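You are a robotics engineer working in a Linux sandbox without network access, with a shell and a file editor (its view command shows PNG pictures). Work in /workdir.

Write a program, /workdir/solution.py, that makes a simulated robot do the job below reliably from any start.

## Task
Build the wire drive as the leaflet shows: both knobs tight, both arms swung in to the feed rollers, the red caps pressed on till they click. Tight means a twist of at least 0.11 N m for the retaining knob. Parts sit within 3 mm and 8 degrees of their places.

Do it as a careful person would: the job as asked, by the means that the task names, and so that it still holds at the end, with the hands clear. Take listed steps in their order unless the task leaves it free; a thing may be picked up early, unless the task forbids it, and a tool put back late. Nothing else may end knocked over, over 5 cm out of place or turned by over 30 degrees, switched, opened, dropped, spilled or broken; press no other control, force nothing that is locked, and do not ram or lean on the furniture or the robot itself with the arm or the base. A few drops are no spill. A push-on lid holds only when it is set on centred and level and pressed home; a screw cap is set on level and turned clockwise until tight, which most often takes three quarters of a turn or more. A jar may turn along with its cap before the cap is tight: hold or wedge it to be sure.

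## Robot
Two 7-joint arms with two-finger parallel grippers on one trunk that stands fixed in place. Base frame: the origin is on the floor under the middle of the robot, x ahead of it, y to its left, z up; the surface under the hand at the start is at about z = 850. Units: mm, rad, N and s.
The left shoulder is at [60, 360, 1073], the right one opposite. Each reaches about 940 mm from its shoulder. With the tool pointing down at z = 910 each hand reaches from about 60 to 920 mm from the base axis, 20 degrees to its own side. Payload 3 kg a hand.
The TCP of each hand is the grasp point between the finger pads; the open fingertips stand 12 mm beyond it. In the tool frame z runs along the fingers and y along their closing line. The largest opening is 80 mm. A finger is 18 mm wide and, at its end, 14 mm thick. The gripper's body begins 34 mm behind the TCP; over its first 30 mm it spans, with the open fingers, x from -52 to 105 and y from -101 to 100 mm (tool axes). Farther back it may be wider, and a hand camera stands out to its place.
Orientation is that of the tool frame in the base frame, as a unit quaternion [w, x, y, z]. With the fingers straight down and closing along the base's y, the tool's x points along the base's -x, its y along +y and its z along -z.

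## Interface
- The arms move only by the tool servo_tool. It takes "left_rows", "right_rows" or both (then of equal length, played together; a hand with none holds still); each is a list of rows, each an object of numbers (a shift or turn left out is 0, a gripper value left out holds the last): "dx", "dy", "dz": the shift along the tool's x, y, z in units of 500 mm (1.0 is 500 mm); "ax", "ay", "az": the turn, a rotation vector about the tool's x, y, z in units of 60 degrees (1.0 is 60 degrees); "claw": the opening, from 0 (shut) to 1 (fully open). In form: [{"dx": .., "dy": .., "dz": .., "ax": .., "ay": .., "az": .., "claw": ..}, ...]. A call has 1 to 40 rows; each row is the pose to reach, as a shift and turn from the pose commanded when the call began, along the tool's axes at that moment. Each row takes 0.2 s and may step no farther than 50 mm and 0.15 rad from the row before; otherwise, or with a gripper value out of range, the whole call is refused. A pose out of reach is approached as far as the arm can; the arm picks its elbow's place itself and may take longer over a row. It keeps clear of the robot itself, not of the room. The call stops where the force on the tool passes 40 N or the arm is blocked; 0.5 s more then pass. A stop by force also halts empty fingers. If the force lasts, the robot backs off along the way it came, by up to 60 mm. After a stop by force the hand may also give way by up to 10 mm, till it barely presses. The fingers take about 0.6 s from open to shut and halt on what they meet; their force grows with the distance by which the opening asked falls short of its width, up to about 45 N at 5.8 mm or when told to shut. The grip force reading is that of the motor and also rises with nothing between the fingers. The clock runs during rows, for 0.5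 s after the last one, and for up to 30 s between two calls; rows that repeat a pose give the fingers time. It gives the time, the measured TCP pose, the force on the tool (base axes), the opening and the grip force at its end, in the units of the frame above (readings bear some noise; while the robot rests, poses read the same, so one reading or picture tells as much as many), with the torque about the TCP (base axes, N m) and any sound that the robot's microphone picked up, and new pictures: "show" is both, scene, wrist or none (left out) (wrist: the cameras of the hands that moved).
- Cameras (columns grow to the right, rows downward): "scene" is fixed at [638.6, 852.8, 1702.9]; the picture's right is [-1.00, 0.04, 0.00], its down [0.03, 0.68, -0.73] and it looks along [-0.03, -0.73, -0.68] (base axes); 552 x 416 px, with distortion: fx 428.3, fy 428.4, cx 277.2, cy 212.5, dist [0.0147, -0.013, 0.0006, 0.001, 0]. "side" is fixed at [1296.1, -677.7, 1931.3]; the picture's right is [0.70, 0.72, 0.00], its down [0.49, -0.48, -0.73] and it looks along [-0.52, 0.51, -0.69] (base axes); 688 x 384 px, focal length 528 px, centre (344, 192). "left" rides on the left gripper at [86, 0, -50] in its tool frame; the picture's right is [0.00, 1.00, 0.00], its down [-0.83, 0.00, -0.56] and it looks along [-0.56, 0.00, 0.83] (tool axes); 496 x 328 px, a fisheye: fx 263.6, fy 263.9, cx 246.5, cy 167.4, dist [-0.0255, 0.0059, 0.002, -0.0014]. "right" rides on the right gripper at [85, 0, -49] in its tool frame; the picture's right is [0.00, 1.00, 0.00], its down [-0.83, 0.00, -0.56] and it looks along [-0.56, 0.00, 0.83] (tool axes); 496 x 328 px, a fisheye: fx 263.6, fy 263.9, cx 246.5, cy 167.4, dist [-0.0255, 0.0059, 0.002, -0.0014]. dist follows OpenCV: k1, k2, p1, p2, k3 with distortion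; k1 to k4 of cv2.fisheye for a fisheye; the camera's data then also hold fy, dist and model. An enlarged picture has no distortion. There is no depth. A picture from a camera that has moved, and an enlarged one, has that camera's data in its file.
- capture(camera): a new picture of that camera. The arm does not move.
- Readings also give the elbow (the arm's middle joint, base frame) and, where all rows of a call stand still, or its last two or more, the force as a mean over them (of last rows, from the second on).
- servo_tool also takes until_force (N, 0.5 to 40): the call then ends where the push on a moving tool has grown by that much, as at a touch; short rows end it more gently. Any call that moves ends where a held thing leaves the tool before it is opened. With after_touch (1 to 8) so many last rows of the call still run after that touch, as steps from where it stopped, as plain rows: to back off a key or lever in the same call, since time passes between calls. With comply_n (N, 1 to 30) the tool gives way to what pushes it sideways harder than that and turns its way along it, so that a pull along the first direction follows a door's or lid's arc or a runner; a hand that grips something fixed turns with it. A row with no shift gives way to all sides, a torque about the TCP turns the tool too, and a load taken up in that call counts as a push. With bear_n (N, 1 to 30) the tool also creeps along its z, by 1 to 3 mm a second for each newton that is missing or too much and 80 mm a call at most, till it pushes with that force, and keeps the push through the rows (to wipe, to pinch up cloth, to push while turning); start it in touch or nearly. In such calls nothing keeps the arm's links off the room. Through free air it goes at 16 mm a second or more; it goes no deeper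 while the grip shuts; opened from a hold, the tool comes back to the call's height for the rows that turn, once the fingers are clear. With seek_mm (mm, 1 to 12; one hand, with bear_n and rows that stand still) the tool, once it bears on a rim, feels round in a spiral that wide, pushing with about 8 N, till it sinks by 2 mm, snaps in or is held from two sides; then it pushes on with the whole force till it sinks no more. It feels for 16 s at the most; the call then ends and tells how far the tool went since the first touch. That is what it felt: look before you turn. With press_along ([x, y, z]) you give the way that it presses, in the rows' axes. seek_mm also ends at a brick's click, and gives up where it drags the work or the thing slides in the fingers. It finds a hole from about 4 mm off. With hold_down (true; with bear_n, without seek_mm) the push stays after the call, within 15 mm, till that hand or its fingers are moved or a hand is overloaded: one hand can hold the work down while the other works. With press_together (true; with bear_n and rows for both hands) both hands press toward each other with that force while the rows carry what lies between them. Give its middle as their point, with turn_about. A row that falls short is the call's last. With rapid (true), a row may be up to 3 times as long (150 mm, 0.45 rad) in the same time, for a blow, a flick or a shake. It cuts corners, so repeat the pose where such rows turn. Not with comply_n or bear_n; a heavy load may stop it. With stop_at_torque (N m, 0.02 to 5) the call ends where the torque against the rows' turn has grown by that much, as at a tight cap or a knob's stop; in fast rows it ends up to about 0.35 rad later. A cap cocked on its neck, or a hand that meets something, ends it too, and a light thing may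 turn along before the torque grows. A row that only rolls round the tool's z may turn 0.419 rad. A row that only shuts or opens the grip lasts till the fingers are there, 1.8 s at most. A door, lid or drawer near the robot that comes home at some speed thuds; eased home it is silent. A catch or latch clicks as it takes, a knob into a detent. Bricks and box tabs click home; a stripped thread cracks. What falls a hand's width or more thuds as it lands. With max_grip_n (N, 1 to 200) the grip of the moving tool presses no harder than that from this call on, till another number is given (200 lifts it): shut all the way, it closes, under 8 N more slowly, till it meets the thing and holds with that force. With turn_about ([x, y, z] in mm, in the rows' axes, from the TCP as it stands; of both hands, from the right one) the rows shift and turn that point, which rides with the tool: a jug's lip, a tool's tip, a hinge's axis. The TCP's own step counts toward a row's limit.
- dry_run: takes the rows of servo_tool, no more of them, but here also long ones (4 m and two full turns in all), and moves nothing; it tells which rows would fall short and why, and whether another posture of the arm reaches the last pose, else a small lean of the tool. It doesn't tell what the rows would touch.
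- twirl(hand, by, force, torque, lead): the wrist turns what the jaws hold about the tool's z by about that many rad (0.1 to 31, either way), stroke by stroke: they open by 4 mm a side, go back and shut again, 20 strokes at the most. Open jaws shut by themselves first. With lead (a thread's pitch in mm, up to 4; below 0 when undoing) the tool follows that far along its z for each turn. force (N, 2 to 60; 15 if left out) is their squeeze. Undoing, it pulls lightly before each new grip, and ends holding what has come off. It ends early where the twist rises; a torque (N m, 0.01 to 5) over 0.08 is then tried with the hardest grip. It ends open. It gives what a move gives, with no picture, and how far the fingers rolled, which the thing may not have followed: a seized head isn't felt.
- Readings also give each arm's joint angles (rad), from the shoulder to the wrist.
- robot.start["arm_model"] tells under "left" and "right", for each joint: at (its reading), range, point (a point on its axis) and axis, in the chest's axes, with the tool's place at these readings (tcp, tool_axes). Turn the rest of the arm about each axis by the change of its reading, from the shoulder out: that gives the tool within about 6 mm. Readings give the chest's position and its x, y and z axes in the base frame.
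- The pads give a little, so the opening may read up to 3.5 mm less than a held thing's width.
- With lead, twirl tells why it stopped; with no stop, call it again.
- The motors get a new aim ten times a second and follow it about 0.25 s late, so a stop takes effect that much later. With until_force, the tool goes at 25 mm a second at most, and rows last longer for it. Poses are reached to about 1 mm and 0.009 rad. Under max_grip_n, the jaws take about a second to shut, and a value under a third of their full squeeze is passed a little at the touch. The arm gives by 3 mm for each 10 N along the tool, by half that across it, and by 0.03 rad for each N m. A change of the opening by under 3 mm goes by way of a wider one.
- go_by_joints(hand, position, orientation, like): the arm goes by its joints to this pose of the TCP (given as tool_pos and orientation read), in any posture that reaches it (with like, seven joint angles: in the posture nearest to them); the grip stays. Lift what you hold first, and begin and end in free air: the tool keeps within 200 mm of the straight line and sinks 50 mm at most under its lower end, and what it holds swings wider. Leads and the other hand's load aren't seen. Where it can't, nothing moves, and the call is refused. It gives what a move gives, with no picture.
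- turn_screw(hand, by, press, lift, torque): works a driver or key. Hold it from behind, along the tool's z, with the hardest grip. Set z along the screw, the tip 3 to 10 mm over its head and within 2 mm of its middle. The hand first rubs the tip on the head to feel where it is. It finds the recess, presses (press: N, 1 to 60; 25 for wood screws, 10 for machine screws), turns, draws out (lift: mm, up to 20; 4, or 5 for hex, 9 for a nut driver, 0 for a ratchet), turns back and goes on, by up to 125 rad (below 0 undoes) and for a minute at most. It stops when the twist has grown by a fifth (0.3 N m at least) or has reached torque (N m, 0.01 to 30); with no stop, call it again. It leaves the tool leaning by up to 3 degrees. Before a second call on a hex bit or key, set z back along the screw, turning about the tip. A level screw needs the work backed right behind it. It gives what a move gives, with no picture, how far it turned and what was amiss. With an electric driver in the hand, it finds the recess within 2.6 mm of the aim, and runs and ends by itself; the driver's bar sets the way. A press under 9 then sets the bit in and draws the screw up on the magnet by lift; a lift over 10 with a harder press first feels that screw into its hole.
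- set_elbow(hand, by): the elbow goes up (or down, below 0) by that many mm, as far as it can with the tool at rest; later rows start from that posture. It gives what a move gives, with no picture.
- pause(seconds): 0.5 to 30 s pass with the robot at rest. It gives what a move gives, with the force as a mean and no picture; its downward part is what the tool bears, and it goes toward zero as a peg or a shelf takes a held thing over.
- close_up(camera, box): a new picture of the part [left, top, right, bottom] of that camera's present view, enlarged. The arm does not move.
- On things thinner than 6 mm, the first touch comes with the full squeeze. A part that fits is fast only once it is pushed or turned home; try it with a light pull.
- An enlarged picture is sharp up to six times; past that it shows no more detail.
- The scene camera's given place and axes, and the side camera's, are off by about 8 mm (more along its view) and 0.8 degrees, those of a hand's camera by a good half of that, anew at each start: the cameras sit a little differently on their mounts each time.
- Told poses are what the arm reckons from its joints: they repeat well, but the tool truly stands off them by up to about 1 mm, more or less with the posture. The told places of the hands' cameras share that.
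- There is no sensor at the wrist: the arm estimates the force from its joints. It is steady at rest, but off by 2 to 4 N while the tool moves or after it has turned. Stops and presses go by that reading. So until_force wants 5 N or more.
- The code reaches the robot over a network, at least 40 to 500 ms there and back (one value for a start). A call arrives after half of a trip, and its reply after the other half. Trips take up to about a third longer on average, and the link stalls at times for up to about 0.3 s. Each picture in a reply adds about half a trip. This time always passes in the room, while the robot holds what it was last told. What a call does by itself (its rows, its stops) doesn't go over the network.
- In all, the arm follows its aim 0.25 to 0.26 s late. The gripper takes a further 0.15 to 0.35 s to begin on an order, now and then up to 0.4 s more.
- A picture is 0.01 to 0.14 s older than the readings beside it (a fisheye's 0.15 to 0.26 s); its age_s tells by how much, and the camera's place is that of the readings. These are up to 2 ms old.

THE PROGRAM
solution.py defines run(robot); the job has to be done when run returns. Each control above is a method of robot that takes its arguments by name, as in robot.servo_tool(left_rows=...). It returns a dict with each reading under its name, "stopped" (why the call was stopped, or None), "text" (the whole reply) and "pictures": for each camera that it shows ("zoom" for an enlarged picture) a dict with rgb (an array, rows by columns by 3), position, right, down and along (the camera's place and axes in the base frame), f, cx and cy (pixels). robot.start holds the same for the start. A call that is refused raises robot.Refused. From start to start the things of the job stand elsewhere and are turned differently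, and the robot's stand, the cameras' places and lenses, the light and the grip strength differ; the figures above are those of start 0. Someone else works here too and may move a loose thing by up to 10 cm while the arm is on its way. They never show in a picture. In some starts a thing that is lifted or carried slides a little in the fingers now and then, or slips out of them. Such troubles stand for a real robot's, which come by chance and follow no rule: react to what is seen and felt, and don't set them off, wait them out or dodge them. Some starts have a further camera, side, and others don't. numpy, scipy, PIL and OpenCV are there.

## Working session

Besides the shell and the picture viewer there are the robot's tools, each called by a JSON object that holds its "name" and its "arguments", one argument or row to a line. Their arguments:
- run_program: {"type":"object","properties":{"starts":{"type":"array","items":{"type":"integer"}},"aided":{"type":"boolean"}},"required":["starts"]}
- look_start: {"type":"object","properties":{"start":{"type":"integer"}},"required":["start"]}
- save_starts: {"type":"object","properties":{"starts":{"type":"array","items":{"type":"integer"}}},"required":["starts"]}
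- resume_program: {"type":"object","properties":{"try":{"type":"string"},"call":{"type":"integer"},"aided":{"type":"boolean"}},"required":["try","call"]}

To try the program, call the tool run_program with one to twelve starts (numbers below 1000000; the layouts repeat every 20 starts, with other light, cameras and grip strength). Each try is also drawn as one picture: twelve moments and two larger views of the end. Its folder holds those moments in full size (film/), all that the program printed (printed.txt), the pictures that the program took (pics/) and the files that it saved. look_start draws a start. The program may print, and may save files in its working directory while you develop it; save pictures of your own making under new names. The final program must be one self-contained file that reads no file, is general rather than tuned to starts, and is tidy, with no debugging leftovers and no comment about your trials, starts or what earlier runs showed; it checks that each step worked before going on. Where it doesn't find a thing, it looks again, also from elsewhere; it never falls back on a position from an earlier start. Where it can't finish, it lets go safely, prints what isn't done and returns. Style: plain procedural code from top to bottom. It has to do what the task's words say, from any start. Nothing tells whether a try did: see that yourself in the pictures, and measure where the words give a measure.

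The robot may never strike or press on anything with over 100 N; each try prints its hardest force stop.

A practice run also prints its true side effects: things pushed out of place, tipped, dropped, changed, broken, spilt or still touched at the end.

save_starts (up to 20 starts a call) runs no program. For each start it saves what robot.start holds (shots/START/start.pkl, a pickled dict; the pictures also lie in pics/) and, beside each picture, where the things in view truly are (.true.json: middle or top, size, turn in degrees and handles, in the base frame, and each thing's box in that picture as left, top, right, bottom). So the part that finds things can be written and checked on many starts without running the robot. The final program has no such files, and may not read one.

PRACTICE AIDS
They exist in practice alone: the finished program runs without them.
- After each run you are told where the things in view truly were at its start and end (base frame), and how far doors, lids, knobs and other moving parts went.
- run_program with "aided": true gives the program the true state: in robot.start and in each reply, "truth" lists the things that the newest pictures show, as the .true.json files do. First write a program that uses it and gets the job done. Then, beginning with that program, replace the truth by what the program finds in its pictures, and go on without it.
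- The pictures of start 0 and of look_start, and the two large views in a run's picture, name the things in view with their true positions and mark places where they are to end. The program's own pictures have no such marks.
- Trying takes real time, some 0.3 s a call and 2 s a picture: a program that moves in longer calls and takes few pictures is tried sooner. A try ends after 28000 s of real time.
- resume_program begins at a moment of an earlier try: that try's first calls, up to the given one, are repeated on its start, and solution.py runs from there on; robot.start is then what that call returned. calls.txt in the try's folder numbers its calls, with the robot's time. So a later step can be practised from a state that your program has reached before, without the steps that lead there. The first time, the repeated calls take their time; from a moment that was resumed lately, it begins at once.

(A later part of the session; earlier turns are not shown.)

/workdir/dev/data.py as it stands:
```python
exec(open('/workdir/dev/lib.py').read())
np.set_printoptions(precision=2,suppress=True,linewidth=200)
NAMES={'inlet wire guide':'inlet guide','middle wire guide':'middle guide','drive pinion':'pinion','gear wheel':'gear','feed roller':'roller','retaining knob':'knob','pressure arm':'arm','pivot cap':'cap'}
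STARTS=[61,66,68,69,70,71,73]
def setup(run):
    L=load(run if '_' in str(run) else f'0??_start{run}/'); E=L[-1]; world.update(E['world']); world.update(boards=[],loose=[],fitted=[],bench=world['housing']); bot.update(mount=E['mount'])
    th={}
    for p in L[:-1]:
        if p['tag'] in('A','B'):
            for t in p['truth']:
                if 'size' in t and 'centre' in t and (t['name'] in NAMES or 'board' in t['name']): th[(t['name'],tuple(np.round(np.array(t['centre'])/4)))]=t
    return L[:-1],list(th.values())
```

```bash
cd /workdir; cat dev/build.py dev/hooks.py dev/t_full.py dev/plan.py; ls dev runs shots
```

```text
import sys,glob,pickle,base64,numpy as np
args=[a for a in sys.argv[1:] if not a.startswith('@')]
parts=sorted(glob.glob('/workdir/src/[0-9]*.py'))+['/workdir/dev/'+a for a in args]
s='\n\n\n'.join(open(p).read().strip() for p in parts)+'\n'
for a in sys.argv[1:]:
    if a.startswith('@'):
        run,_,name=a[1:].partition(':'); S=pickle.load(open(glob.glob(f'/workdir/runs/{run}/log.pkl')[0],'rb'))[-1]; S.pop('things'); S.update(S.pop('snap')[name])
        S['start']={'arm_model':S['start']['arm_model'],'pictures':{h:dict(S['start']['pictures'][h],rgb=np.zeros((328,496,0))) for h in('left','right')}}
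        s+=f"STATE={base64.b64encode(pickle.dumps(S))!r}\n"; print('calls',S['calls'])
compile(s,'solution.py','exec'); open('/workdir/solution.py','w').write(s); print(len(s.splitlines()),'lines')
# ---- development hooks (not part of the final program)
import pickle, time, traceback, resource
LOG=[]; TRUTH=[]; T0=time.time()
np.set_printoptions(precision=2,suppress=True,linewidth=200)
_call=call
def call(name,**k):
    bot['calls']=bot.get('calls',0)+1
    r=_call(name,**k)
    bot['truth']=r.get('truth')
    return r
def logged(p,hand):
    q=dict(p,tag=bot.get('tag',''),truth=bot['truth'],hand=hand,gap=gap(hand),call=bot['calls'])
    q['rgb']=cv2.imencode('.jpg',p['rgb'],[cv2.IMWRITE_JPEG_QUALITY,97,cv2.IMWRITE_JPEG_SAMPLING_FACTOR,cv2.IMWRITE_JPEG_SAMPLING_FACTOR_444])[1].ravel()
    LOG.append(q); p['log']=q; return p
_zoom=zoom
def zoom(hand,point,radius): return logged(_zoom(hand,point,radius),hand)
_mosaic=mosaic
def mosaic(hand,point,radius):
    p=_mosaic(hand,point,radius); del LOG[-4:]; p.pop('log'); return logged(p,hand)
def save(**more):
    pickle.dump(LOG+[dict(things=TRUTH,start=bot['robot'].start,mount=bot['mount'],world=world,calls=bot['calls'],reading={k:v for k,v in bot['reading'].items() if k!='pictures'},tag='end',**more)],open('log.pkl','wb'))
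def restore(robot):
    import base64
    S=pickle.loads(base64.b64decode(STATE)); first=robot.start
    robot.start=dict(S['start'],**{k:v for k,v in first.items() if k not in('pictures',)})
    bot.update(robot=robot,reading=first if 'left_tool_pos' in first else S['reading'],lens=S['start']['pictures'],mount=S['mount'],calls=S['calls'],truth=None,heard=''); world.update(S['world'])
# ---- development wrapper: traces the steps into trace.txt and keeps snapshots for resuming
import copy
SNAP={}; TR=open('trace.txt','w')
def say(*a):
    print(f"[{bot.get('calls',0):4d} {bot['reading'].get('time_s',0):5.0f}s]",*a,file=TR,flush=True)
def rel(p): return np.round(np.asarray(p)-world['housing'][:3,3],1)
def pose_s(T):
    return f"{np.round(T[:3,3],1)} tilt {angle(T[:3,2],[0,0,1]):.0f} yaw {heading(T[:3,0]):.0f}"
def traced(name,after=None,tag=None):
    f=globals()[name]
    def g(*a,**k):
        old=bot.get('tag',''); bot['tag']=tag or name; t0=time.process_time(); n0=len(LOG)
        try: r=f(*a,**k)
        except Trouble as e:
            say(f'   {name} TROUBLE: {e}',f'pics {n0}..{len(LOG)-1}'); raise
        finally: bot['tag']=old
        dt=time.process_time()-t0
        if after: say(f'   {name}:',after(r,*a,**k),(f'cpu {dt:.0f}s' if dt>4 else '')+(f' #{n0}..{len(LOG)-1}' if len(LOG)>n0+1 else f' #{n0}' if len(LOG)>n0 else ''))
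        return r
    globals()[name]=g
_best_of=best_of
def best_of(shape,starts,pic,weight,count=4):
    T,share=_best_of(shape,starts,pic,weight,count); bot['share']=share
    pic['log']['fit']=([k for k in SHAPES if SHAPES[k] is shape]+[s['name']+' marks' for s in SITES if s['marks'] is shape])[0],T; return T,share
_move_housing=move_housing
def move_housing(T):
    if bot.get('tag')=='measure_site':
        bot['hmove'].append(np.round(apply(T,bot['site']['seat'][:3,3])[:2],2)); LOG[-1].setdefault('fit',('housing',T))
    else: say('   HOUSING MOVED',pose_s(T))
    _move_housing(T)
_measure_site=measure_site
def measure_site(hand,site):
    bot['hmove']=[np.round(seat_of(site)[:2,3],2)]; bot['site']=site; _measure_site(hand,site)
_play=play
def play(hand,poses,opening=None,**o):
    r=_play(hand,poses,opening,**o)
    if ('until_force' in o or 'bear_n' in o or r['stopped']) and (r['stopped'] or bot.get('tag')!='take_hold'):
        h=world['held']
        say('      play',*o.values(),'->',np.round(tool(hand)[:3,3],1),'aim z',np.round(poses[-1][2,3],1),'F',np.round(force(hand),1),'part',np.round((tool(hand)@h['P'])[:3,3],2) if h else '',
            '|',str(r['stopped']).replace('the force on the tool changed by as much','force').split('): ')[-1][:60])
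    return r
_call2=call
def call(name,**k):
    r=_call2(name,**k)
    if name=='twirl': say('      twirl',k['by'],'->',np.round(tool(k['hand'])[:3,3],1),str(r['stopped'])[:40],[l for l in r['text'].splitlines() if 'roll' in l][:1])
    if any(l.startswith('heard') for l in r['text'].splitlines()): say('      HEARD',[l for l in r['text'].splitlines() if l.startswith('heard')])
    return r
def loose_s(): return '; '.join(f"{p['kind']} {rel(middle_of(p)).round().astype(int)} t{angle(p['T'][:3,2],[0,0,1]):.0f} m{p['merit']:.0f}" for p in world['loose'])
traced('find_housing',lambda r,*a:pose_s(r))
traced('calibrate',lambda r,h,*a:h+' '+str(np.round(world['housing'][:3,3],2))+f" yaw {heading(world['housing'][:3,0]):.2f}")
traced('survey',lambda r,*a:f"{len(world['boards'])} boards; "+loose_s())
traced('look_around',lambda r,*a:loose_s())
def _ins(r,part,site):
    if r: LOG[-1]['fit']=LOG[-2]['fit']=(r['kind'],r['T'])
    return 'None' if r is None else pose_s(r['T'])+f" share {r['share']:.2f} moved {norm(middle_of(r)-middle_of(part)):.1f}"
traced('inspect',_ins)
traced('plan_pick',lambda r,part,site:r and f"{r[0]} lean {angle((part['T']@r[1])[:3,2],[0,0,-1]):.0f} yaw {heading(-(part['T']@r[1])[:3,0]):.0f} width {r[2]} open {r[3]} inhand tilt {angle(inv(r[1])[:3,2],[0,0,-1]):.0f}")
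traced('take_hold',lambda r,*a:f"gap {gap(world['held']['hand'])} share {bot['share']:.2f} P {np.round(world['held']['P'][:3,3],1)} axis {np.round(world['held']['P'][:3,2],2)}")
traced('measure_held',lambda r:f"share {bot['share']:.2f} P {np.round(world['held']['P'][:3,3],2)} axis {np.round(world['held']['P'][:3,2],2)}")
traced('measure_site',lambda r,*a:f"share {bot['share']:.2f} seat {' '.join(map(str,bot['hmove']))}")
traced('on_pin',lambda r,h,s:f"share {bot['share']:.2f} "+('None' if r is None else f"at {np.round(r[:2,3],2)} height {height_of(r,s):.2f} yaw {heading(r[:3,0]):.1f}"))
traced('plan_drop',lambda r,h,s,P,w:f"at {rel(r[:3,3]).round()} lean {angle(r[:3,2],[0,0,-1]):.0f} part tilt {angle((r@P)[:3,2],[0,0,1]):.0f}")
traced('put_down',lambda r,*a:'')
traced('make_room',lambda r,p:r)
traced('put_on',None)
traced('work_home',None)
traced('recover',lambda r,s:'')
_fit_part=fit_part
def fit_part(site):
    if 'STATE' in globals() and [s['name'] for s in SITES].index(site['name'])<len(world['fitted']): return
    SNAP.setdefault(site['name'],copy.deepcopy(dict(world=world,mount=bot['mount'],calls=bot['calls'],reading={k:v for k,v in bot['reading'].items() if k!='pictures'})))
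    say('==',site['name']); save(snap=SNAP); _fit_part(site)
_run=run
def run(robot):
    try:
        if 'STATE' in globals():
            restore(robot); g=globals(); g['connect']=g['get_bearings']=lambda *a:None
            keep=g['survey']
            def once(*a): g['survey']=keep
            g['survey']=once
        _run(robot)
    except Exception:
        traceback.print_exc(); say(traceback.format_exc())
    say('end; real',round(time.time()-T0),'cpu',round(time.process_time()),'rss MB',resource.getrusage(resource.RUSAGE_SELF).ru_maxrss//1024)
    save(snap=SNAP)
exec(open('/workdir/dev/data.py').read())
cv2.setNumThreads(1)
import os
def settle_flat(kind,T):
    up=T[2,:3]; flats=[[0,0,1],[0,0,-1]]+([unit(up*[1,1,0])] if is_round(kind) else [*np.eye(3)[:2],*-np.eye(3)[:2]])
    f=max(flats,key=lambda f:up@f); fl=lowest(SHAPES[kind]['solids'],T); T=turned(T,swing(T[:3,:3]@f,[0,0,1]),apply(T,SHAPES[kind]['middle']))
    return shifted(T,[0,0,fl-lowest(SHAPES[kind]['solids'],T)])
def one(s):
    L,th=setup(s); E=load(f'0??_start{s}/')[-1]; out=f'== {s}\n'; world['boards']=pickle.load(open(f'/tmp/det{s}.pkl','rb'))[1]; C={}
    class R: start=E['start']
    bot.update(robot=R,reading=dict(E['reading'])); world.update(held=None,failed=[])
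    f=f'/tmp/parts{s}.pkl'
    if not os.path.exists(f):
        for p in L:
            if p['tag'].startswith('C '): C.setdefault((p['tag'][2:],tuple(p['point'].round(1))),[]).append(p)
        pickle.dump([settled(examine(k,pics,np.array(c),14),pics) for (k,c),pics in C.items()],open(f,'wb'))
    world['loose']=pickle.load(open(f,'rb'))
    for site in SITES:
        kind=site['kind']; place=apply(world['housing'],site['seat'][:3,3]*[1,3,1]); t0=time.time()
        part=min((p for p in world['loose'] if p['kind']==kind),key=lambda p:norm(middle_of(p)-place)); o=f" {site['name']:13}"
        try:
          for n in range(5):
            plan=plan_pick(part,site)
            if plan is None: raise Trouble('no grip')
            hand,G,width,opening=plan; g=part['T']@G; forget(part); bot['reading'][hand+'_tool_pos']=g[:3,3]
            h=[h for h in SHAPES[kind]['holds'] if h['width']==width][0]
            o+=f" | t{angle(part['T'][:3,2],[0,0,1]):.0f} {hand[0]} lean{angle(g[:3,2],[0,0,-1])*np.sign(g[2,0]):.0f} w{width}+{opening-width}"
            P=inv(G); seat=way_on(hand,site,P,width) if angle(P[:3,2],[0,0,-1])<3 else None
            if seat is not None:
                o+=f" ON room {room_for(world['housing']@seat@G,width+7,obstacles()):.1f}"; world['fitted'].append(dict(kind=kind,T=world['housing']@site['seat'],merit=np.inf)); break
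            d=plan_drop(hand,site,P,width); T=d@P
            o+=f" drop lean{angle(d[:3,2],[0,0,-1])*np.sign(d[2,0]):.0f} t{angle(T[:3,2],[0,0,1]):.0f} at{(T[:2,3]-world['housing'][:2,3]).round()}"
            part=dict(kind=kind,T=settle_flat(kind,T),merit=99); world['loose'].append(part)
        except Trouble as e: o+=f' TROUBLE {e}'
        if 'drop' in o or 'TROUBLE' in o or '-a' in sys.argv or 'lean0' not in o.replace('-','') or '+14' not in o: out+=o+f' {time.time()-t0:.0f}s\n'
    return out
if __name__=='__main__':
    from multiprocessing import Pool
    for o in Pool(2).imap(one,[int(a) for a in sys.argv[1:] if a[0]!='-'] or STARTS): print(o,end='',flush=True)
dev:
a.py
b.py
build.py
c.py
cal.py
d.py
data.py
dbg.py
det.py
e.py
exa.py
geo.py
hooks.py
lib.py
mk.py
mont.py
plan.py
see.py
show.py
t_calib.py
t_full.py
t_phys.py
t_phys2.py
t_phys3.py
t_phys4.py
t_phys5.py
t_phys6.py
t_phys7.py
t_survey.py
t_survey2.py
truth_all.py
why.py
x_base.py

runs:
002_start0
003_start0
004_start0
005_start0
006_start21
006_start26
006_start31
006_start32
007_start26
007_start32
008_start0
008_start17
009_start0
010_start0
011_start0
012_start0
013_start41
013_start42
013_start43
013_start44
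013_start45
013_start46
013_start47
013_start48
013_start51
013_start52
013_start53
013_start58
014_start0
015_start0
016_start61
016_start62
016_start63
016_start64
016_start66
016_start67
016_start68
016_start69
016_start70
016_start71
016_start72
016_start73
017_start0
017_start17
018_start1
018_start11
018_start12
018_start2
018_start3
018_start4
018_start5
018_start6
018_start7

shots:
0
1
10
11
12
13
14
15
16
17
18
19
2
3
4
5
6
7
8
9
```

```bash
cd /workdir; cut -c1-230 runs/018_start4/trace.txt | head -70; echo; cut -c1-200 runs/018_start5/trace.txt | sed -n 1,40p;  echo; cut -c1-200 runs/018_start7/trace.txt | sed -n 1,50p
```

```text
[   3     5s]    find_housing: [564.5  65.  902. ] tilt 0 yaw 0  #0
[  23    43s]       play 5 -> [514.1 142.  912.4] aim z 904.9 F [ 1.8 -1.4 -0.8] part  | force as was asked; the commanded pose now lies on the row's
[  24    45s]    calibrate: left [561.71  66.63 900.39] yaw -0.15 cpu 6s #1..8
[  48   103s]       play 5 -> [513.8  -7.5 912.4] aim z 904.1 F [ 0.1  0.9 -0.2] part  | force as was asked; the commanded pose now lies on the row's
[  49   105s]    calibrate: right [561.2   67.15 900.36] yaw 0.25 cpu 6s #9..16
[ 114   153s]    survey: 2 boards; arm [-120 -342  -31] t18 m139; arm [ 85 342 -23] t0 m187; inlet guide [ 10 389 -18] t3 m64; middle guide [ -84 -175  -35] t0 m74; pinion [-41 197 -29] t1 m122; gear [ 53 230 -29] t0 m113; gear [-
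[ 114   153s] == inlet guide
[ 118   190s]    inspect: [570.1 455.9 866.4] tilt 0 yaw 148 share 0.53 moved 1.0  #31..32
[ 118   190s]    plan_pick: left lean 0 yaw -32 width 26 open 40 inhand tilt 0 
[ 126   204s]    take_hold: gap 25.5 share 0.65 P [ 0.  0. 19.] axis [-0.  0. -1.]  #33
[ 128   206s]    measure_held: share 0.69 P [-0.28 -0.18 19.61] axis [-0. -0. -1.]  #34
[ 128   206s]    plan_drop: at [-12. 320. -14.] lean 0 part tilt 0 
[ 132   212s]    measure_held: share 0.75 P [ 0.06 -0.08 19.39] axis [-0. -0. -1.]  #35
[ 133   215s]       play 6 -> [549.4 386.9 885.8] aim z 885.8 F [ 0.4 -1.9  0.8] part [549.35 386.91 866.41] | None
[ 135   219s]    put_down:   #35
[ 140   227s]    inspect: [549.5 387.1 866.4] tilt 0 yaw 138 share 0.57 moved 0.3  #36..37
[ 140   227s]    plan_pick: left lean 0 yaw -42 width 26 open 40 inhand tilt 0 
[ 148   241s]    take_hold: gap 25.8 share 0.59 P [ 0.  0. 19.] axis [-0.  0. -1.]  #38
[ 150   243s]    measure_held: share 0.76 P [ 0.17 -0.08 18.2 ] axis [-0.  0. -1.]  #39
[ 150   243s]    plan_drop: at [-11. 320. -16.] lean 0 part tilt 0 
[ 152   245s]    measure_held: share 0.73 P [ 0.11 -0.09 18.21] axis [-0.  0. -1.]  #40
[ 153   248s]       play 6 -> [550.4 387.8 885.3] aim z 884.6 F [-0.8 -0.2  0. ] part [550.24 387.77 867.09] | None
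[ 155   252s]    put_down:   #40
[ 160   260s]    inspect: [550.3 388.2 866.4] tilt 0 yaw 138 share 0.59 moved 0.8  #41..42
[ 160   260s]    plan_pick: left lean 0 yaw -42 width 26 open 40 inhand tilt 0 
[ 168   274s]    take_hold: gap 25.5 share 0.54 P [ 0.  0. 19.] axis [-0.  0. -1.]  #43
[ 170   276s]    measure_held: share 0.72 P [-0.6 -0.1 19.1] axis [-0.  0. -1.]  #44
[ 170   276s]    plan_drop: at [-12. 320. -15.] lean 0 part tilt 0 
[ 172   278s]    measure_held: share 0.76 P [-0.59 -0.1  19.13] axis [-0.  0. -1.]  #45
[ 173   281s]       play 6 -> [549.5 388.1 885.6] aim z 885.5 F [-2.1  1.6 -0.3] part [549.9  387.5  866.48] | None
[ 175   285s]    put_down:   #45
[ 180   293s]    inspect: [549.8 388.6 866.4] tilt 0 yaw 137 share 0.61 moved 1.0  #46..47
[ 180   293s]    plan_pick: left lean 0 yaw -43 width 26 open 40 inhand tilt 0 
[ 188   306s]    take_hold: gap 25.5 share 0.63 P [ 0.  0. 19.] axis [-0.  0. -1.]  #48
[ 190   308s]    measure_held: share 0.69 P [-0.96 -0.08 19.2 ] axis [-0.  0. -1.]  #49
[ 190   308s]    plan_drop: at [-12. 321. -15.] lean 0 part tilt 0 
[ 192   310s]    measure_held: share 0.76 P [-1.05 -0.09 19.29] axis [-0.  0. -1.]  #50
[ 193   314s]       play 6 -> [549.3 388.  885.7] aim z 885.7 F [-0.9 -1.1  0.8] part [549.96 387.17 866.41] | None
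[ 195   317s]    put_down:   #50
[ 200   326s]    inspect: [550.1 387.8 866.4] tilt 0 yaw 138 share 0.57 moved 0.6  #51..52
[ 200   326s]    plan_pick: left lean 0 yaw -42 width 26 open 40 inhand tilt 0 
[ 208   339s]    take_hold: gap 25.8 share 0.65 P [ 0.  0. 19.] axis [-0.  0. -1.]  #53
[ 210   341s]    measure_held: share 0.75 P [ 0.25 -0.09 18.64] axis [ 0. -0. -1.]  #54
[ 210   341s]    plan_drop: at [-11. 320. -15.] lean 0 part tilt 0 
[ 212   343s]    measure_held: share 0.76 P [ 0.2  -0.09 18.69] axis [ 0. -0. -1.]  #55
[ 213   346s]       play 6 -> [549.7 387.  885.2] aim z 885.1 F [-0.1  3.2  0.3] part [549.43 387.13 866.51] | None
[ 215   350s]    put_down:   #55
[ 220   358s]    inspect: [549.2 387.5 866.4] tilt 0 yaw 138 share 0.61 moved 0.5  #56..57
[ 220   358s]    plan_pick: left lean 0 yaw -42 width 26 open 40 inhand tilt 0 
[ 228   372s]    take_hold: gap 25.5 share 0.66 P [ 0.  0. 19.] axis [-0.  0. -1.]  #58
[ 230   374s]    measure_held: share 0.71 P [ 0.44 -0.08 18.82] axis [-0. -0. -1.]  #59
[ 230   374s]    plan_drop: at [-11. 320. -15.] lean 0 part tilt 0 
[ 232   376s]    measure_held: share 0.73 P [ 0.43 -0.09 18.86] axis [-0. -0. -1.]  #60
[ 233   379s]       play 6 -> [550.2 386.6 885.4] aim z 885.2 F [-1.2  1.4 -0.5] part [549.87 386.84 866.54] | None
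[ 235   383s]    put_down:   #60
[ 240   392s]    inspect: [549.8 387.2 866.4] tilt 0 yaw 138 share 0.61 moved 0.5  #61..62
[ 240   392s]    plan_pick: left lean 0 yaw -42 width 26 open 40 inhand tilt 0 
[ 248   406s]    take_hold: gap 25.5 share 0.62 P [ 0.  0. 19.] axis [-0.  0. -1.]  #63
[ 250   408s]    measure_held: share 0.74 P [-0.4  -0.14 19.73] axis [-0. -0. -1.]  #64
[ 250   408s]    plan_drop: at [-12. 320. -14.] lean 0 part tilt 0 
[ 252   410s]    measure_held: share 0.74 P [-0.41 -0.1  19.76] axis [-0. -0. -1.]  #65
[ 253   413s]       play 6 -> [549.4 387.6 886.3] aim z 886.1 F [ 0.   1.7 -0.5] part [549.77 387.16 866.55] | None
[ 255   416s]    put_down:   #65
[ 260   425s]    inspect: [549.7 387.8 866.4] tilt 0 yaw 138 share 0.58 moved 0.6  #66..67
[ 260   425s]    plan_pick: left lean 0 yaw -42 width 26 open 40 inhand tilt 0 
[ 268   438s]    take_hold: gap 25.5 share 0.61 P [ 0.  0. 19.] axis [-0.  0. -1.]  #68
[ 270   440s]    measure_held: share 0.74 P [-0.22 -0.09 19.01] axis [-0.  0. -1.]  #69
[ 270   440s]    plan_drop: at [-12. 320. -15.] lean 0 part tilt 0 
[ 272   442s]    measure_held: share 0.74 P [-0.25 -0.1  19.03] axis [-0.  0. -1.]  #70
[ 273   446s]       play 6 -> [550.1 387.4 885.5] aim z 885.4 F [-1.6  0.9 -0.8] part [550.17 387.14 866.47] | force as was asked; the commanded pose now lies on the row's

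[   3     5s]    find_housing: [663.9  11.9 905.3] tilt 0 yaw 0  #0
[  23    42s]       play 5 -> [614.6  91.3 913. ] aim z 905.2 F [-0.1 -0.4 -0.6] part  | force as was asked; the commanded pose now lies on the row's
[  24    44s]    calibrate: left [661.99  16.02 900.97] yaw -0.25 cpu 6s #1..8
[  48   101s]       play 5 -> [613.1 -57.9 911.5] aim z 903.1 F [-0.5  0.2  0.6] part  | force as was asked; the commanded pose now lies on the row's
[  49   103s]    calibrate: right [660.74  16.81 899.44] yaw 0.03 cpu 6s #9..16
[ 114   150s]    survey: 2 boards; arm [  68 -356  -22] t1 m139; arm [109 319 -21] t1 m160; inlet guide [ 32 259 -14] t9 m58; middle guide [-98 -70 -33] t1 m82; pinion [-32 175 -44] t1 m135; gear [-97
[ 114   150s] == inlet guide
[ 118   186s]    inspect: [691.7 275.1 865.4] tilt 0 yaw 143 share 0.57 moved 4.6  #31..32
[ 118   186s]    plan_pick: left lean 0 yaw -37 width 26 open 40 inhand tilt 0 
[ 126   202s]    take_hold: gap 25.6 share 0.47 P [ 0.  0. 19.] axis [-0.  0. -1.]  #33
[ 128   204s]    measure_held: share 0.70 P [ 1.28 -0.14 17.7 ] axis [-0. -0. -1.]  #34
[ 128   204s]    plan_drop: at [ -9. 299. -16.] lean 0 part tilt 0 
[ 132   210s]    measure_held: share 0.69 P [ 1.22 -0.13 17.76] axis [-0. -0. -1.]  #35
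[ 133   213s]       play 6 -> [651.7 316.3 884.7] aim z 883.2 F [-2.1  0.4  4.7] part [650.94 317.08 866.93] | None
[ 135   216s]    put_down:   #35
[ 140   225s]    inspect: [650.9 317.3 865.4] tilt 0 yaw 131 share 0.55 moved 1.5  #36..37
[ 140   225s]    plan_pick: left lean 0 yaw -49 width 26 open 40 inhand tilt 0 
[ 148   238s]    take_hold: gap 25.6 share 0.58 P [ 0.  0. 19.] axis [-0.  0. -1.]  #38
[ 150   240s]    measure_held: share 0.71 P [ 1.63 -0.13 17.75] axis [ 0. -0. -1.]  #39
[ 150   240s]    plan_drop: at [ -9. 299. -16.] lean 0 part tilt 0 
[ 152   242s]    measure_held: share 0.71 P [ 1.63 -0.12 17.73] axis [ 0. -0. -1.]  #40
[ 153   245s]       play 6 -> [652.  315.5 884.4] aim z 883.2 F [0.3 1.  0.1] part [650.85 316.69 866.67] | force as was asked; the commanded pose now lies on the row's
[ 155   249s]    put_down:   #40
[ 160   257s]    inspect: [650.9 316.6 865.4] tilt 0 yaw 131 share 0.55 moved 1.2  #41..42
[ 160   257s]    plan_pick: left lean 0 yaw -49 width 26 open 40 inhand tilt 0 
[ 168   271s]    take_hold: gap 25.6 share 0.50 P [ 0.  0. 19.] axis [-0.  0. -1.]  #43
[ 170   273s]    measure_held: share 0.68 P [ 1.99 -0.12 17.7 ] axis [ 0. -0. -1.]  #44
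[ 170   273s]    plan_drop: at [ -9. 299. -16.] lean 0 part tilt 0 
[ 172   275s]    measure_held: share 0.73 P [ 2.01 -0.11 17.7 ] axis [ 0. -0. -1.]  #45
[ 173   278s]       play 6 -> [652.6 315.1 884.3] aim z 883.2 F [3.  0.3 2.5] part [651.2  316.55 866.6 ] | None
[ 175   281s]    put_down:   #45
[ 180   290s]    inspect: [651.3 316.6 865.4] tilt 0 yaw 131 share 0.55 moved 1.2  #46..47
[ 180   290s]    plan_pick: left lean 0 yaw -49 width 26 open 40 inhand tilt 0 
[ 188   304s]    take_hold: gap 25.6 share 0.58 P [ 0.  0. 19.] axis [-0.  0. -1.]  #48
[ 190   306s]    measure_held: share 0.68 P [ 1.78 -0.09 17.75] axis [ 0. -0. -1.]  #49
[ 190   306s]    plan_drop: at [ -9. 299. -16.] lean 0 part tilt 0 
[ 192   308s]    measure_held: share 0.70 P [ 1.84 -0.13 17.69] axis [ 0. -0. -1.]  #50
[ 193   311s]       play 6 -> [651.9 315.2 884.5] aim z 883.2 F [0.1 0.9 3. ] part [650.64 316.52 866.81] | None
[ 195   314s]    put_down:   #50
[ 200   323s]    inspect: [650.7 316.3 865.4] tilt 0 yaw 131 share 0.55 moved 1.4  #51..52

[   3     4s]    find_housing: [616.4  16.2 894. ] tilt 0 yaw 1  #0
[  23    39s]       play 5 -> [564.3  92.1 912. ] aim z 903.7 F [-1.1 -1.  -0.9] part  | force as was asked; the commanded pose now lies on the row's
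[  24    41s]    calibrate: left [612.15  17.77 899.95] yaw -0.14 cpu 5s #1..8
[  48    97s]       play 5 -> [563.4 -58.1 912.4] aim z 904.6 F [ 0.6 -0.2 -0.5] part  | force as was asked; the commanded pose now lies on the row's
[  49    99s]    calibrate: right [611.47  16.56 900.37] yaw -0.10 cpu 6s #9..16
[ 114   140s]    survey: 2 boards; arm [ 100 -324  -23] t0 m175; arm [ 93 288 -24] t1 m176; inlet guide [-165  416  -37] t90 m102; middle guide [ -34 -325  -20] t1 m76; pinion [ 47 170 -45] t1 m154; g
[ 114   140s] == inlet guide
[ 121   179s]    inspect: [461.2 430.1 860.4] tilt 90 yaw 48 share 0.75 moved 3.1  #31..32
[ 121   179s]    plan_pick: left lean 12 yaw -10 width 26 open 40 inhand tilt 78 
[ 130   195s]    take_hold: gap 25.4 share 0.67 P [-21.6   0.   10. ] axis [ 0.98  0.   -0.21]  #33
[ 132   197s]    measure_held: share 0.79 P [-22.37  -0.09  10.52] axis [ 0.98  0.   -0.21]  #34
[ 132   197s]    plan_drop: at [-92. 363.  -8.] lean 69 part tilt 9 
[ 136   207s]    measure_held: share 0.75 P [-22.52  -0.19  10.69] axis [ 0.98  0.   -0.21]  #35
[ 137   210s]       play 6 -> [518.9 379.3 893.2] aim z 892.8 F [ 0.7  0.7 -0.3] part [520.43 378.07 868.35] | None
[ 139   214s]    put_down:   #35
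[ 145   226s]    inspect: [520.3 378.4 866.4] tilt 0 yaw 136 share 0.65 moved 3.2  #36..37
[ 145   226s]    plan_pick: left lean 0 yaw -44 width 26 open 40 inhand tilt 0 
[ 151   237s]    take_hold: gap 25.7 share 0.64 P [ 0.  0. 19.] axis [-0.  0. -1.]  #38
[ 153   239s]    measure_held: share 0.78 P [-1.16 -0.08 19.93] axis [-0. -0. -1.]  #39
[ 153   239s]    plan_drop: at [-10. 341. -14.] lean 0 part tilt 0 
[ 157   245s]    measure_held: share 0.78 P [-1.06 -0.02 19.89] axis [-0. -0. -1.]  #40
[ 158   248s]       play 6 -> [601.  357.8 886.2] aim z 886.3 F [2.1 0.7 0.4] part [601.75 356.98 866.31] | None
[ 160   252s]    put_down:   #40
[ 165   260s]    inspect: [601.1 357.2 866.4] tilt 0 yaw 134 share 0.65 moved 0.7  #41..42
[ 165   260s]    plan_pick: left lean 0 yaw -46 width 26 open 40 inhand tilt 0 
[ 173   273s]    take_hold: gap 25.7 share 0.62 P [ 0.  0. 19.] axis [-0.  0. -1.]  #43
[ 175   275s]    measure_held: share 0.79 P [ 0.02 -0.04 18.94] axis [ 0.  0. -1.]  #44
[ 175   275s]    plan_drop: at [ -9. 340. -15.] lean 0 part tilt 0 
[ 177   277s]    measure_held: share 0.76 P [-0.03 -0.03 18.96] axis [ 0.  0. -1.]  #45
[ 178   280s]       play 6 -> [602.2 356.3 885.5] aim z 885.3 F [-0.2 -0.3 -0.7] part [602.14 356.21 866.54] | None
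[ 180   283s]    put_down:   #45
[ 185   291s]    inspect: [601.4 356.  866.4] tilt 0 yaw 136 share 0.64 moved 0.9  #46..47
[ 185   291s]    plan_pick: left lean 0 yaw -44 width 26 open 40 inhand tilt 0 
[ 193   304s]    take_hold: gap 25.7 share 0.60 P [ 0.  0. 19.] axis [-0.  0. -1.]  #48
[ 195   306s]    measure_held: share 0.78 P [-0.94 -0.1  18.63] axis [-0. -0. -1.]  #49
[ 195   306s]    plan_drop: at [-10. 341. -15.] lean 0 part tilt 0 
[ 197   307s]    measure_held: share 0.78 P [-1.02 -0.06 18.74] axis [-0. -0. -1.]  #50
[ 198   310s]       play 6 -> [601.4 356.8 885.7] aim z 885.1 F [-1.3  0.7 -1.1] part [602.06 356.   866.96] | None
[ 200   314s]    put_down:   #50
[ 205   322s]    inspect: [601.8 356.6 866.4] tilt 0 yaw 134 share 0.66 moved 0.9  #51..52
[ 205   322s]    plan_pick: left lean 0 yaw -46 width 26 open 40 inhand tilt 0 
[ 213   335s]    take_hold: gap 25.7 share 0.62 P [ 0.  0. 19.] axis [-0.  0. -1.]  #53
[ 215   337s]    measure_held: share 0.79 P [-1.17 -0.02 19.12] axis [-0. -0. -1.]  #54
[ 215   337s]    plan_drop: at [-10. 341. -15.] lean 0 part tilt 0 
[ 217   338s]    measure_held: share 0.80 P [-1.21 -0.05 19.18] axis [-0. -0. -1.]  #55
[ 218   341s]       play 6 -> [601.8 358.4 886. ] aim z 885.6 F [ 0.6  0.6 -0.5] part [602.68 357.56 866.82] | None
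[ 220   345s]    put_down:   #55
[ 225   353s]    inspect: [602.1 357.4 866.4] tilt 0 yaw 134 share 0.65 moved 0.7  #56..57
[ 225   353s]    plan_pick: left lean 0 yaw -46 width 26 open 40 inhand tilt 0 
[ 233   366s]    take_hold: gap 25.7 share 0.60 P [ 0.  0. 19.] axis [-0.  0. -1.]  #58
```

```bash
cd /workdir; for s in 1 2 3 6 11 12; do echo "#### $s"; grep -nE "TROUBLE|None  *#|None $|recover|look_around|survey|plan_drop|make_room|10 3|HOUSING|end;" runs/018_start$s/trace.txt | grep -v "play 6" | cut -c1-170; done
```

```text
#### 1
6:[ 114   155s]    survey: 2 boards; arm [ 74 388 -22] t0 m163; arm [ 105 -329  -23] t0 m139; inlet guide [-27 379 -22] t93 m46; middle guide [  19 -174  -33] t1 m60; pin
22:[ 164   267s]    plan_drop: at [ 10. 280.  -6.] lean 6 part tilt 0 
156:[ 631  1308s]    survey: 2 boards;  cpu 5s #152..165
157:[ 759  1408s]    survey: 2 boards; cap [-116 -340  -38] t89 m62 cpu 9s #166..191
162:[ 778  1444s]    plan_drop: at [ -52. -338.  -16.] lean 0 part tilt 90 
170:[ 800  1482s]    plan_drop: at [ -46. -345.  -17.] lean 42 part tilt 21 
186:[ 842  1548s]    on_pin: share 0.44 None  #211
187:[ 845  1556s]    on_pin: share 0.49 None  #212
188:[ 847  1562s]    on_pin: share 0.48 None  #213
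190:[ 849  1566s]    on_pin: share 0.44 None  #214
192:[ 854  1585s]    on_pin: share 0.49 None  #216
197:[ 860  1597s] end; real 1776 cpu 146 rss MB 451
#### 2
6:[ 114   152s]    survey: 2 boards; arm [  10 -299  -24] t4 m183; arm [-93 192 -25] t30 m217; inlet guide [ 84 295 -19] t0 m89; middle guide [ -22 -432  -35] t1 m67; pin
159:[ 576  1224s]    on_pin: share 0.53 None  #156
160:[ 578  1228s]    on_pin: share 0.49 None  #157
161:[ 581  1236s]    on_pin: share 0.49 None  #158
163:[ 585  1245s]    on_pin: share 0.48 None  #159
164:[ 588  1253s]    on_pin: share 0.53 None  #160
165:[ 590  1259s]    on_pin: share 0.54 None  #161
170:[ 600  1282s] end; real 1430 cpu 109 rss MB 382
#### 3
6:[ 114   155s]    survey: 2 boards; arm [ -1 431 -28] t16 m171; arm [  96 -282  -23] t1 m166; inlet guide [-108  138  -35] t1 m83; middle guide [-120 -159  -34] t0 m55; 
18:[ 146   240s]       play 10 3 -> [612.9 105.2 933.6] aim z 945.5 F [-0.1  1.4 -0.7] part [612.8  104.18 900.36] | it sank and bears again, or is held from two sides; t
103:[ 407   802s]    plan_drop: at [-101. -383.  -14.] lean 33 part tilt 99 
111:[ 431   848s]    plan_drop: at [ -92. -379.  -17.] lean 30 part tilt 7 
137:[ 503  1140s]    plan_drop: at [ 12. 344. -16.] lean 15 part tilt 0 
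161:[ 571  1260s]       play 10 3 -> [651.9 -66.  923.2] aim z 954.1 F [-0.9 -0.3  1.5] part [651.44 -65.81 900.92] | it sank and bears again, or is held from two sides; 
168:[ 595  1302s]    plan_drop: at [-54. 267. -16.] lean 33 part tilt 99 
176:[ 620  1352s]    plan_drop: at [-168.  253.  -34.] lean 45 part tilt 9 
190:[ 661  1422s]       play 10 3 -> [653.1  98.7 938.4] aim z 946.9 F [-0.1 -1.6  1.4] part [654.38  97.27 922.54] | it sank and bears again, or is held from two sides; 
203:[ 692  1471s]       play 10 3 -> [652.2 -66.2 938.5] aim z 946.8 F [0.8 0.8 1.9] part [653.69 -66.55 923.4 ] | it sank and bears again, or is held from two sides; the
206:[ 699  1484s]    on_pin: share 0.54 None  #181
207:[ 701  1489s]    on_pin: share 0.55 None  #182
208:[ 704  1496s]    on_pin: share 0.46 None  #183
210:[ 708  1505s]    on_pin: share 0.49 None  #184
211:[ 711  1514s]    on_pin: share 0.46 None  #185
212:[ 713  1519s]    on_pin: share 0.50 None  #186
217:[ 723  1543s] end; real 1667 cpu 129 rss MB 360
#### 6
6:[ 114   160s]    survey: 2 boards; arm [  -3 -255  -21] t1 m216; arm [-29 379 -23] t1 m221; middle guide [-159 -257  -37] t89 m81; pinion [-119  -16  -44] t1 m167; gear
8:[ 180   242s]    survey: 2 boards; arm [  -3 -255  -21] t1 m216; arm [-29 379 -23] t1 m221; middle guide [-159 -257  -37] t89 m81; pinion [-119  -16  -44] t1 m167; gear
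9:[ 306   340s]    survey: 2 boards; arm [  -3 -255  -21] t1 m216; arm [-29 379 -23] t1 m221; middle guide [-159 -257  -37] t89 m81; pinion [-119  -16  -44] t1 m167; gear
24:[ 356   427s]    plan_drop: at [ -94. -317.  -11.] lean 66 part tilt 1 
52:[ 449   583s]    plan_drop: at [-70. 258. -17.] lean 45 part tilt 2 
95:[ 585   797s]       play 10 3 -> [643.4 -20.  924.1] aim z 935.4 F [-2.4  1.3 -1.4] part [643.   -19.42 909.96] | it sank and bears again, or is held from two sides; t
118:[ 645  1057s]    take_hold TROUBLE: the knob is no longer where it was pics 159..159
120:[ 656  1076s]    look_around: arm [  -4 -255  -21] t1 m216; arm [-29 379 -23] t1 m221; cap [106 216 -40] t1 m81; cap [  63 -330  -27] t0 m18; knob [  50 -455  -44] t1
121:[ 656  1076s]    recover:   #160..161
126:[ 675  1115s]    plan_drop: at [ -80. -357.  -14.] lean 33 part tilt 99 
134:[ 699  1162s]    plan_drop: at [ -72. -359.  -17.] lean 33 part tilt 9 
200:[ 881  1629s]    on_pin: share 0.54 None  #221
201:[ 883  1633s]    on_pin: share 0.54 None  #222
202:[ 886  1641s]    on_pin: share 0.52 None  #223
204:[ 890  1650s]    on_pin: share 0.51 None  #224
205:[ 893  1659s]    on_pin: share 0.54 None  #225
206:[ 895  1665s]    on_pin: share 0.56 None  #226
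211:[ 905  1690s] end; real 1785 cpu 136 rss MB 409
#### 11
6:[ 114   202s]    survey: 2 boards; arm [  6 273 -21] t1 m169; arm [  77 -192  -30] t25 m229; inlet guide [  2 167 -35] t90 m117; middle guide [ 110 -447  -41] t90 m116;
11:[ 130   269s]    take_hold TROUBLE: the fingers met something on their way to the inlet guide pics 33..33
13:[ 139   281s]    look_around: arm [  77 -192  -30] t25 m229; middle guide [ 110 -447  -41] t90 m116; gear [ 39 425 -43] t6 m197; roller [  43 -375  -29] t0 m105; rolle
14:[ 139   281s]    recover:  cpu 7s #34..35
18:[ 154   318s]    take_hold TROUBLE: the fingers met something on their way to the inlet guide pics 38..38
20:[ 163   330s]    look_around: arm [  77 -192  -30] t25 m229; middle guide [ 110 -447  -41] t90 m116; gear [ 39 425 -43] t6 m197; roller [  43 -375  -29] t0 m105; rolle
21:[ 163   330s]    recover:  cpu 11s #39..40
26:[ 182   381s]    plan_drop: at [ 97. 345. -18.] lean 24 part tilt 90 
34:[ 205   432s]    plan_drop: at [ 84. 348. -13.] lean 51 part tilt 3 
38:[ 212   452s]    put_down TROUBLE: the left hand did not get there: stopped in row 5 (left hand): the arm was blocked; the commanded pose is now the measured one pics 
40:[ 213   453s]    recover TROUBLE: the left hand did not get there: stopped in row 3 (left hand): the arm was blocked; the commanded pose is now the measured one pics 5
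41:[ 280   533s]    survey: 2 boards; arm [  77 -192  -30] t25 m229; middle guide [ 110 -447  -41] t90 m116; gear [ 39 425 -43] t6 m197; roller [  43 -375  -29] t0 m105; 
56:[ 330   640s]    plan_drop: at [ -50. -369.  -11.] lean 66 part tilt 1 
70:[ 377   734s]    inspect: None  #88..89
71:[ 443   813s]    survey: 2 boards; arm [  77 -192  -30] t25 m229; gear [ 39 424 -43] t6 m197; roller [  43 -375  -29] t0 m105; roller [-108 -298  -27] t1 m97; knob [-1
87:[ 497   929s]    put_on TROUBLE: the right hand did not get there: stopped in row 7 (right hand): the held thing left the tool; the commanded pose is now the measured 
89:[ 508   946s]    look_around: arm [  77 -192  -30] t25 m229; gear [ 39 424 -43] t6 m197; roller [  43 -375  -29] t0 m105; roller [-109 -298  -27] t1 m97; knob [-118 -1
90:[ 508   946s]    recover:   #117..118
155:[ 707  1501s]    plan_drop: at [ -68. -364.  -17.] lean 48 part tilt 12 
221:[ 891  2034s]    on_pin: share 0.53 None  #223
222:[ 894  2043s]    on_pin: share 0.55 None  #224
223:[ 896  2049s]    on_pin: share 0.50 None  #225
225:[ 898  2055s]    on_pin: share 0.51 None  #226
226:[ 901  2064s]    on_pin: share 0.51 None  #227
227:[ 903  2070s]    on_pin: share 0.59 None  #228
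232:[ 909  2086s] end; real 1997 cpu 163 rss MB 399
#### 12
6:[ 111   152s]    survey: 2 boards; arm [ 12 301 -22] t1 m157; arm [ 100 -291  -22] t1 m219; inlet guide [-16 183 -32] t10 m90; middle guide [ -22 -442  -41] t90 m102; p
22:[ 160   262s]    plan_drop: at [-173.   53.  -25.] lean 54 part tilt 11 
82:[ 349   564s]    plan_drop: at [-169. -200.  -33.] lean 30 part tilt 6 
100:[ 410   662s]    plan_drop: at [-165. -171.  -33.] lean 45 part tilt 111 
108:[ 435   716s]    plan_drop: at [-168. -159.  -32.] lean 33 part tilt 9 
150:[ 547  1212s]    take_hold TROUBLE: the arm is no longer where it was pics 140..140
152:[ 556  1223s]    look_around: arm [  99 -292  -22] t1 m219; cap [  77 -366  -26] t0 m73; arm [ 11 299 -22] t0 m18; arm [-58 321 -22] t1 m140; cap [107 199 -27] t1 m48
153:[ 556  1223s]    recover:  cpu 5s #141..142
158:[ 569  1248s]    plan_drop: at [-40. 337. -13.] lean 0 part tilt 0 
166:[ 591  1289s]    plan_drop: at [-40. 337. -12.] lean 0 part tilt 0 
214:[ 725  1505s]    on_pin: share 0.52 None  #189
215:[ 727  1509s]    on_pin: share 0.46 None  #190
216:[ 730  1516s]    on_pin: share 0.46 None  #191
218:[ 732  1521s]    on_pin: share 0.54 None  #192
219:[ 734  1525s]    on_pin: share 0.50 None  #193
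220:[ 737  1532s]    on_pin: share 0.49 None  #194
225:[ 743  1546s] end; real 1657 cpu 134 rss MB 349
```

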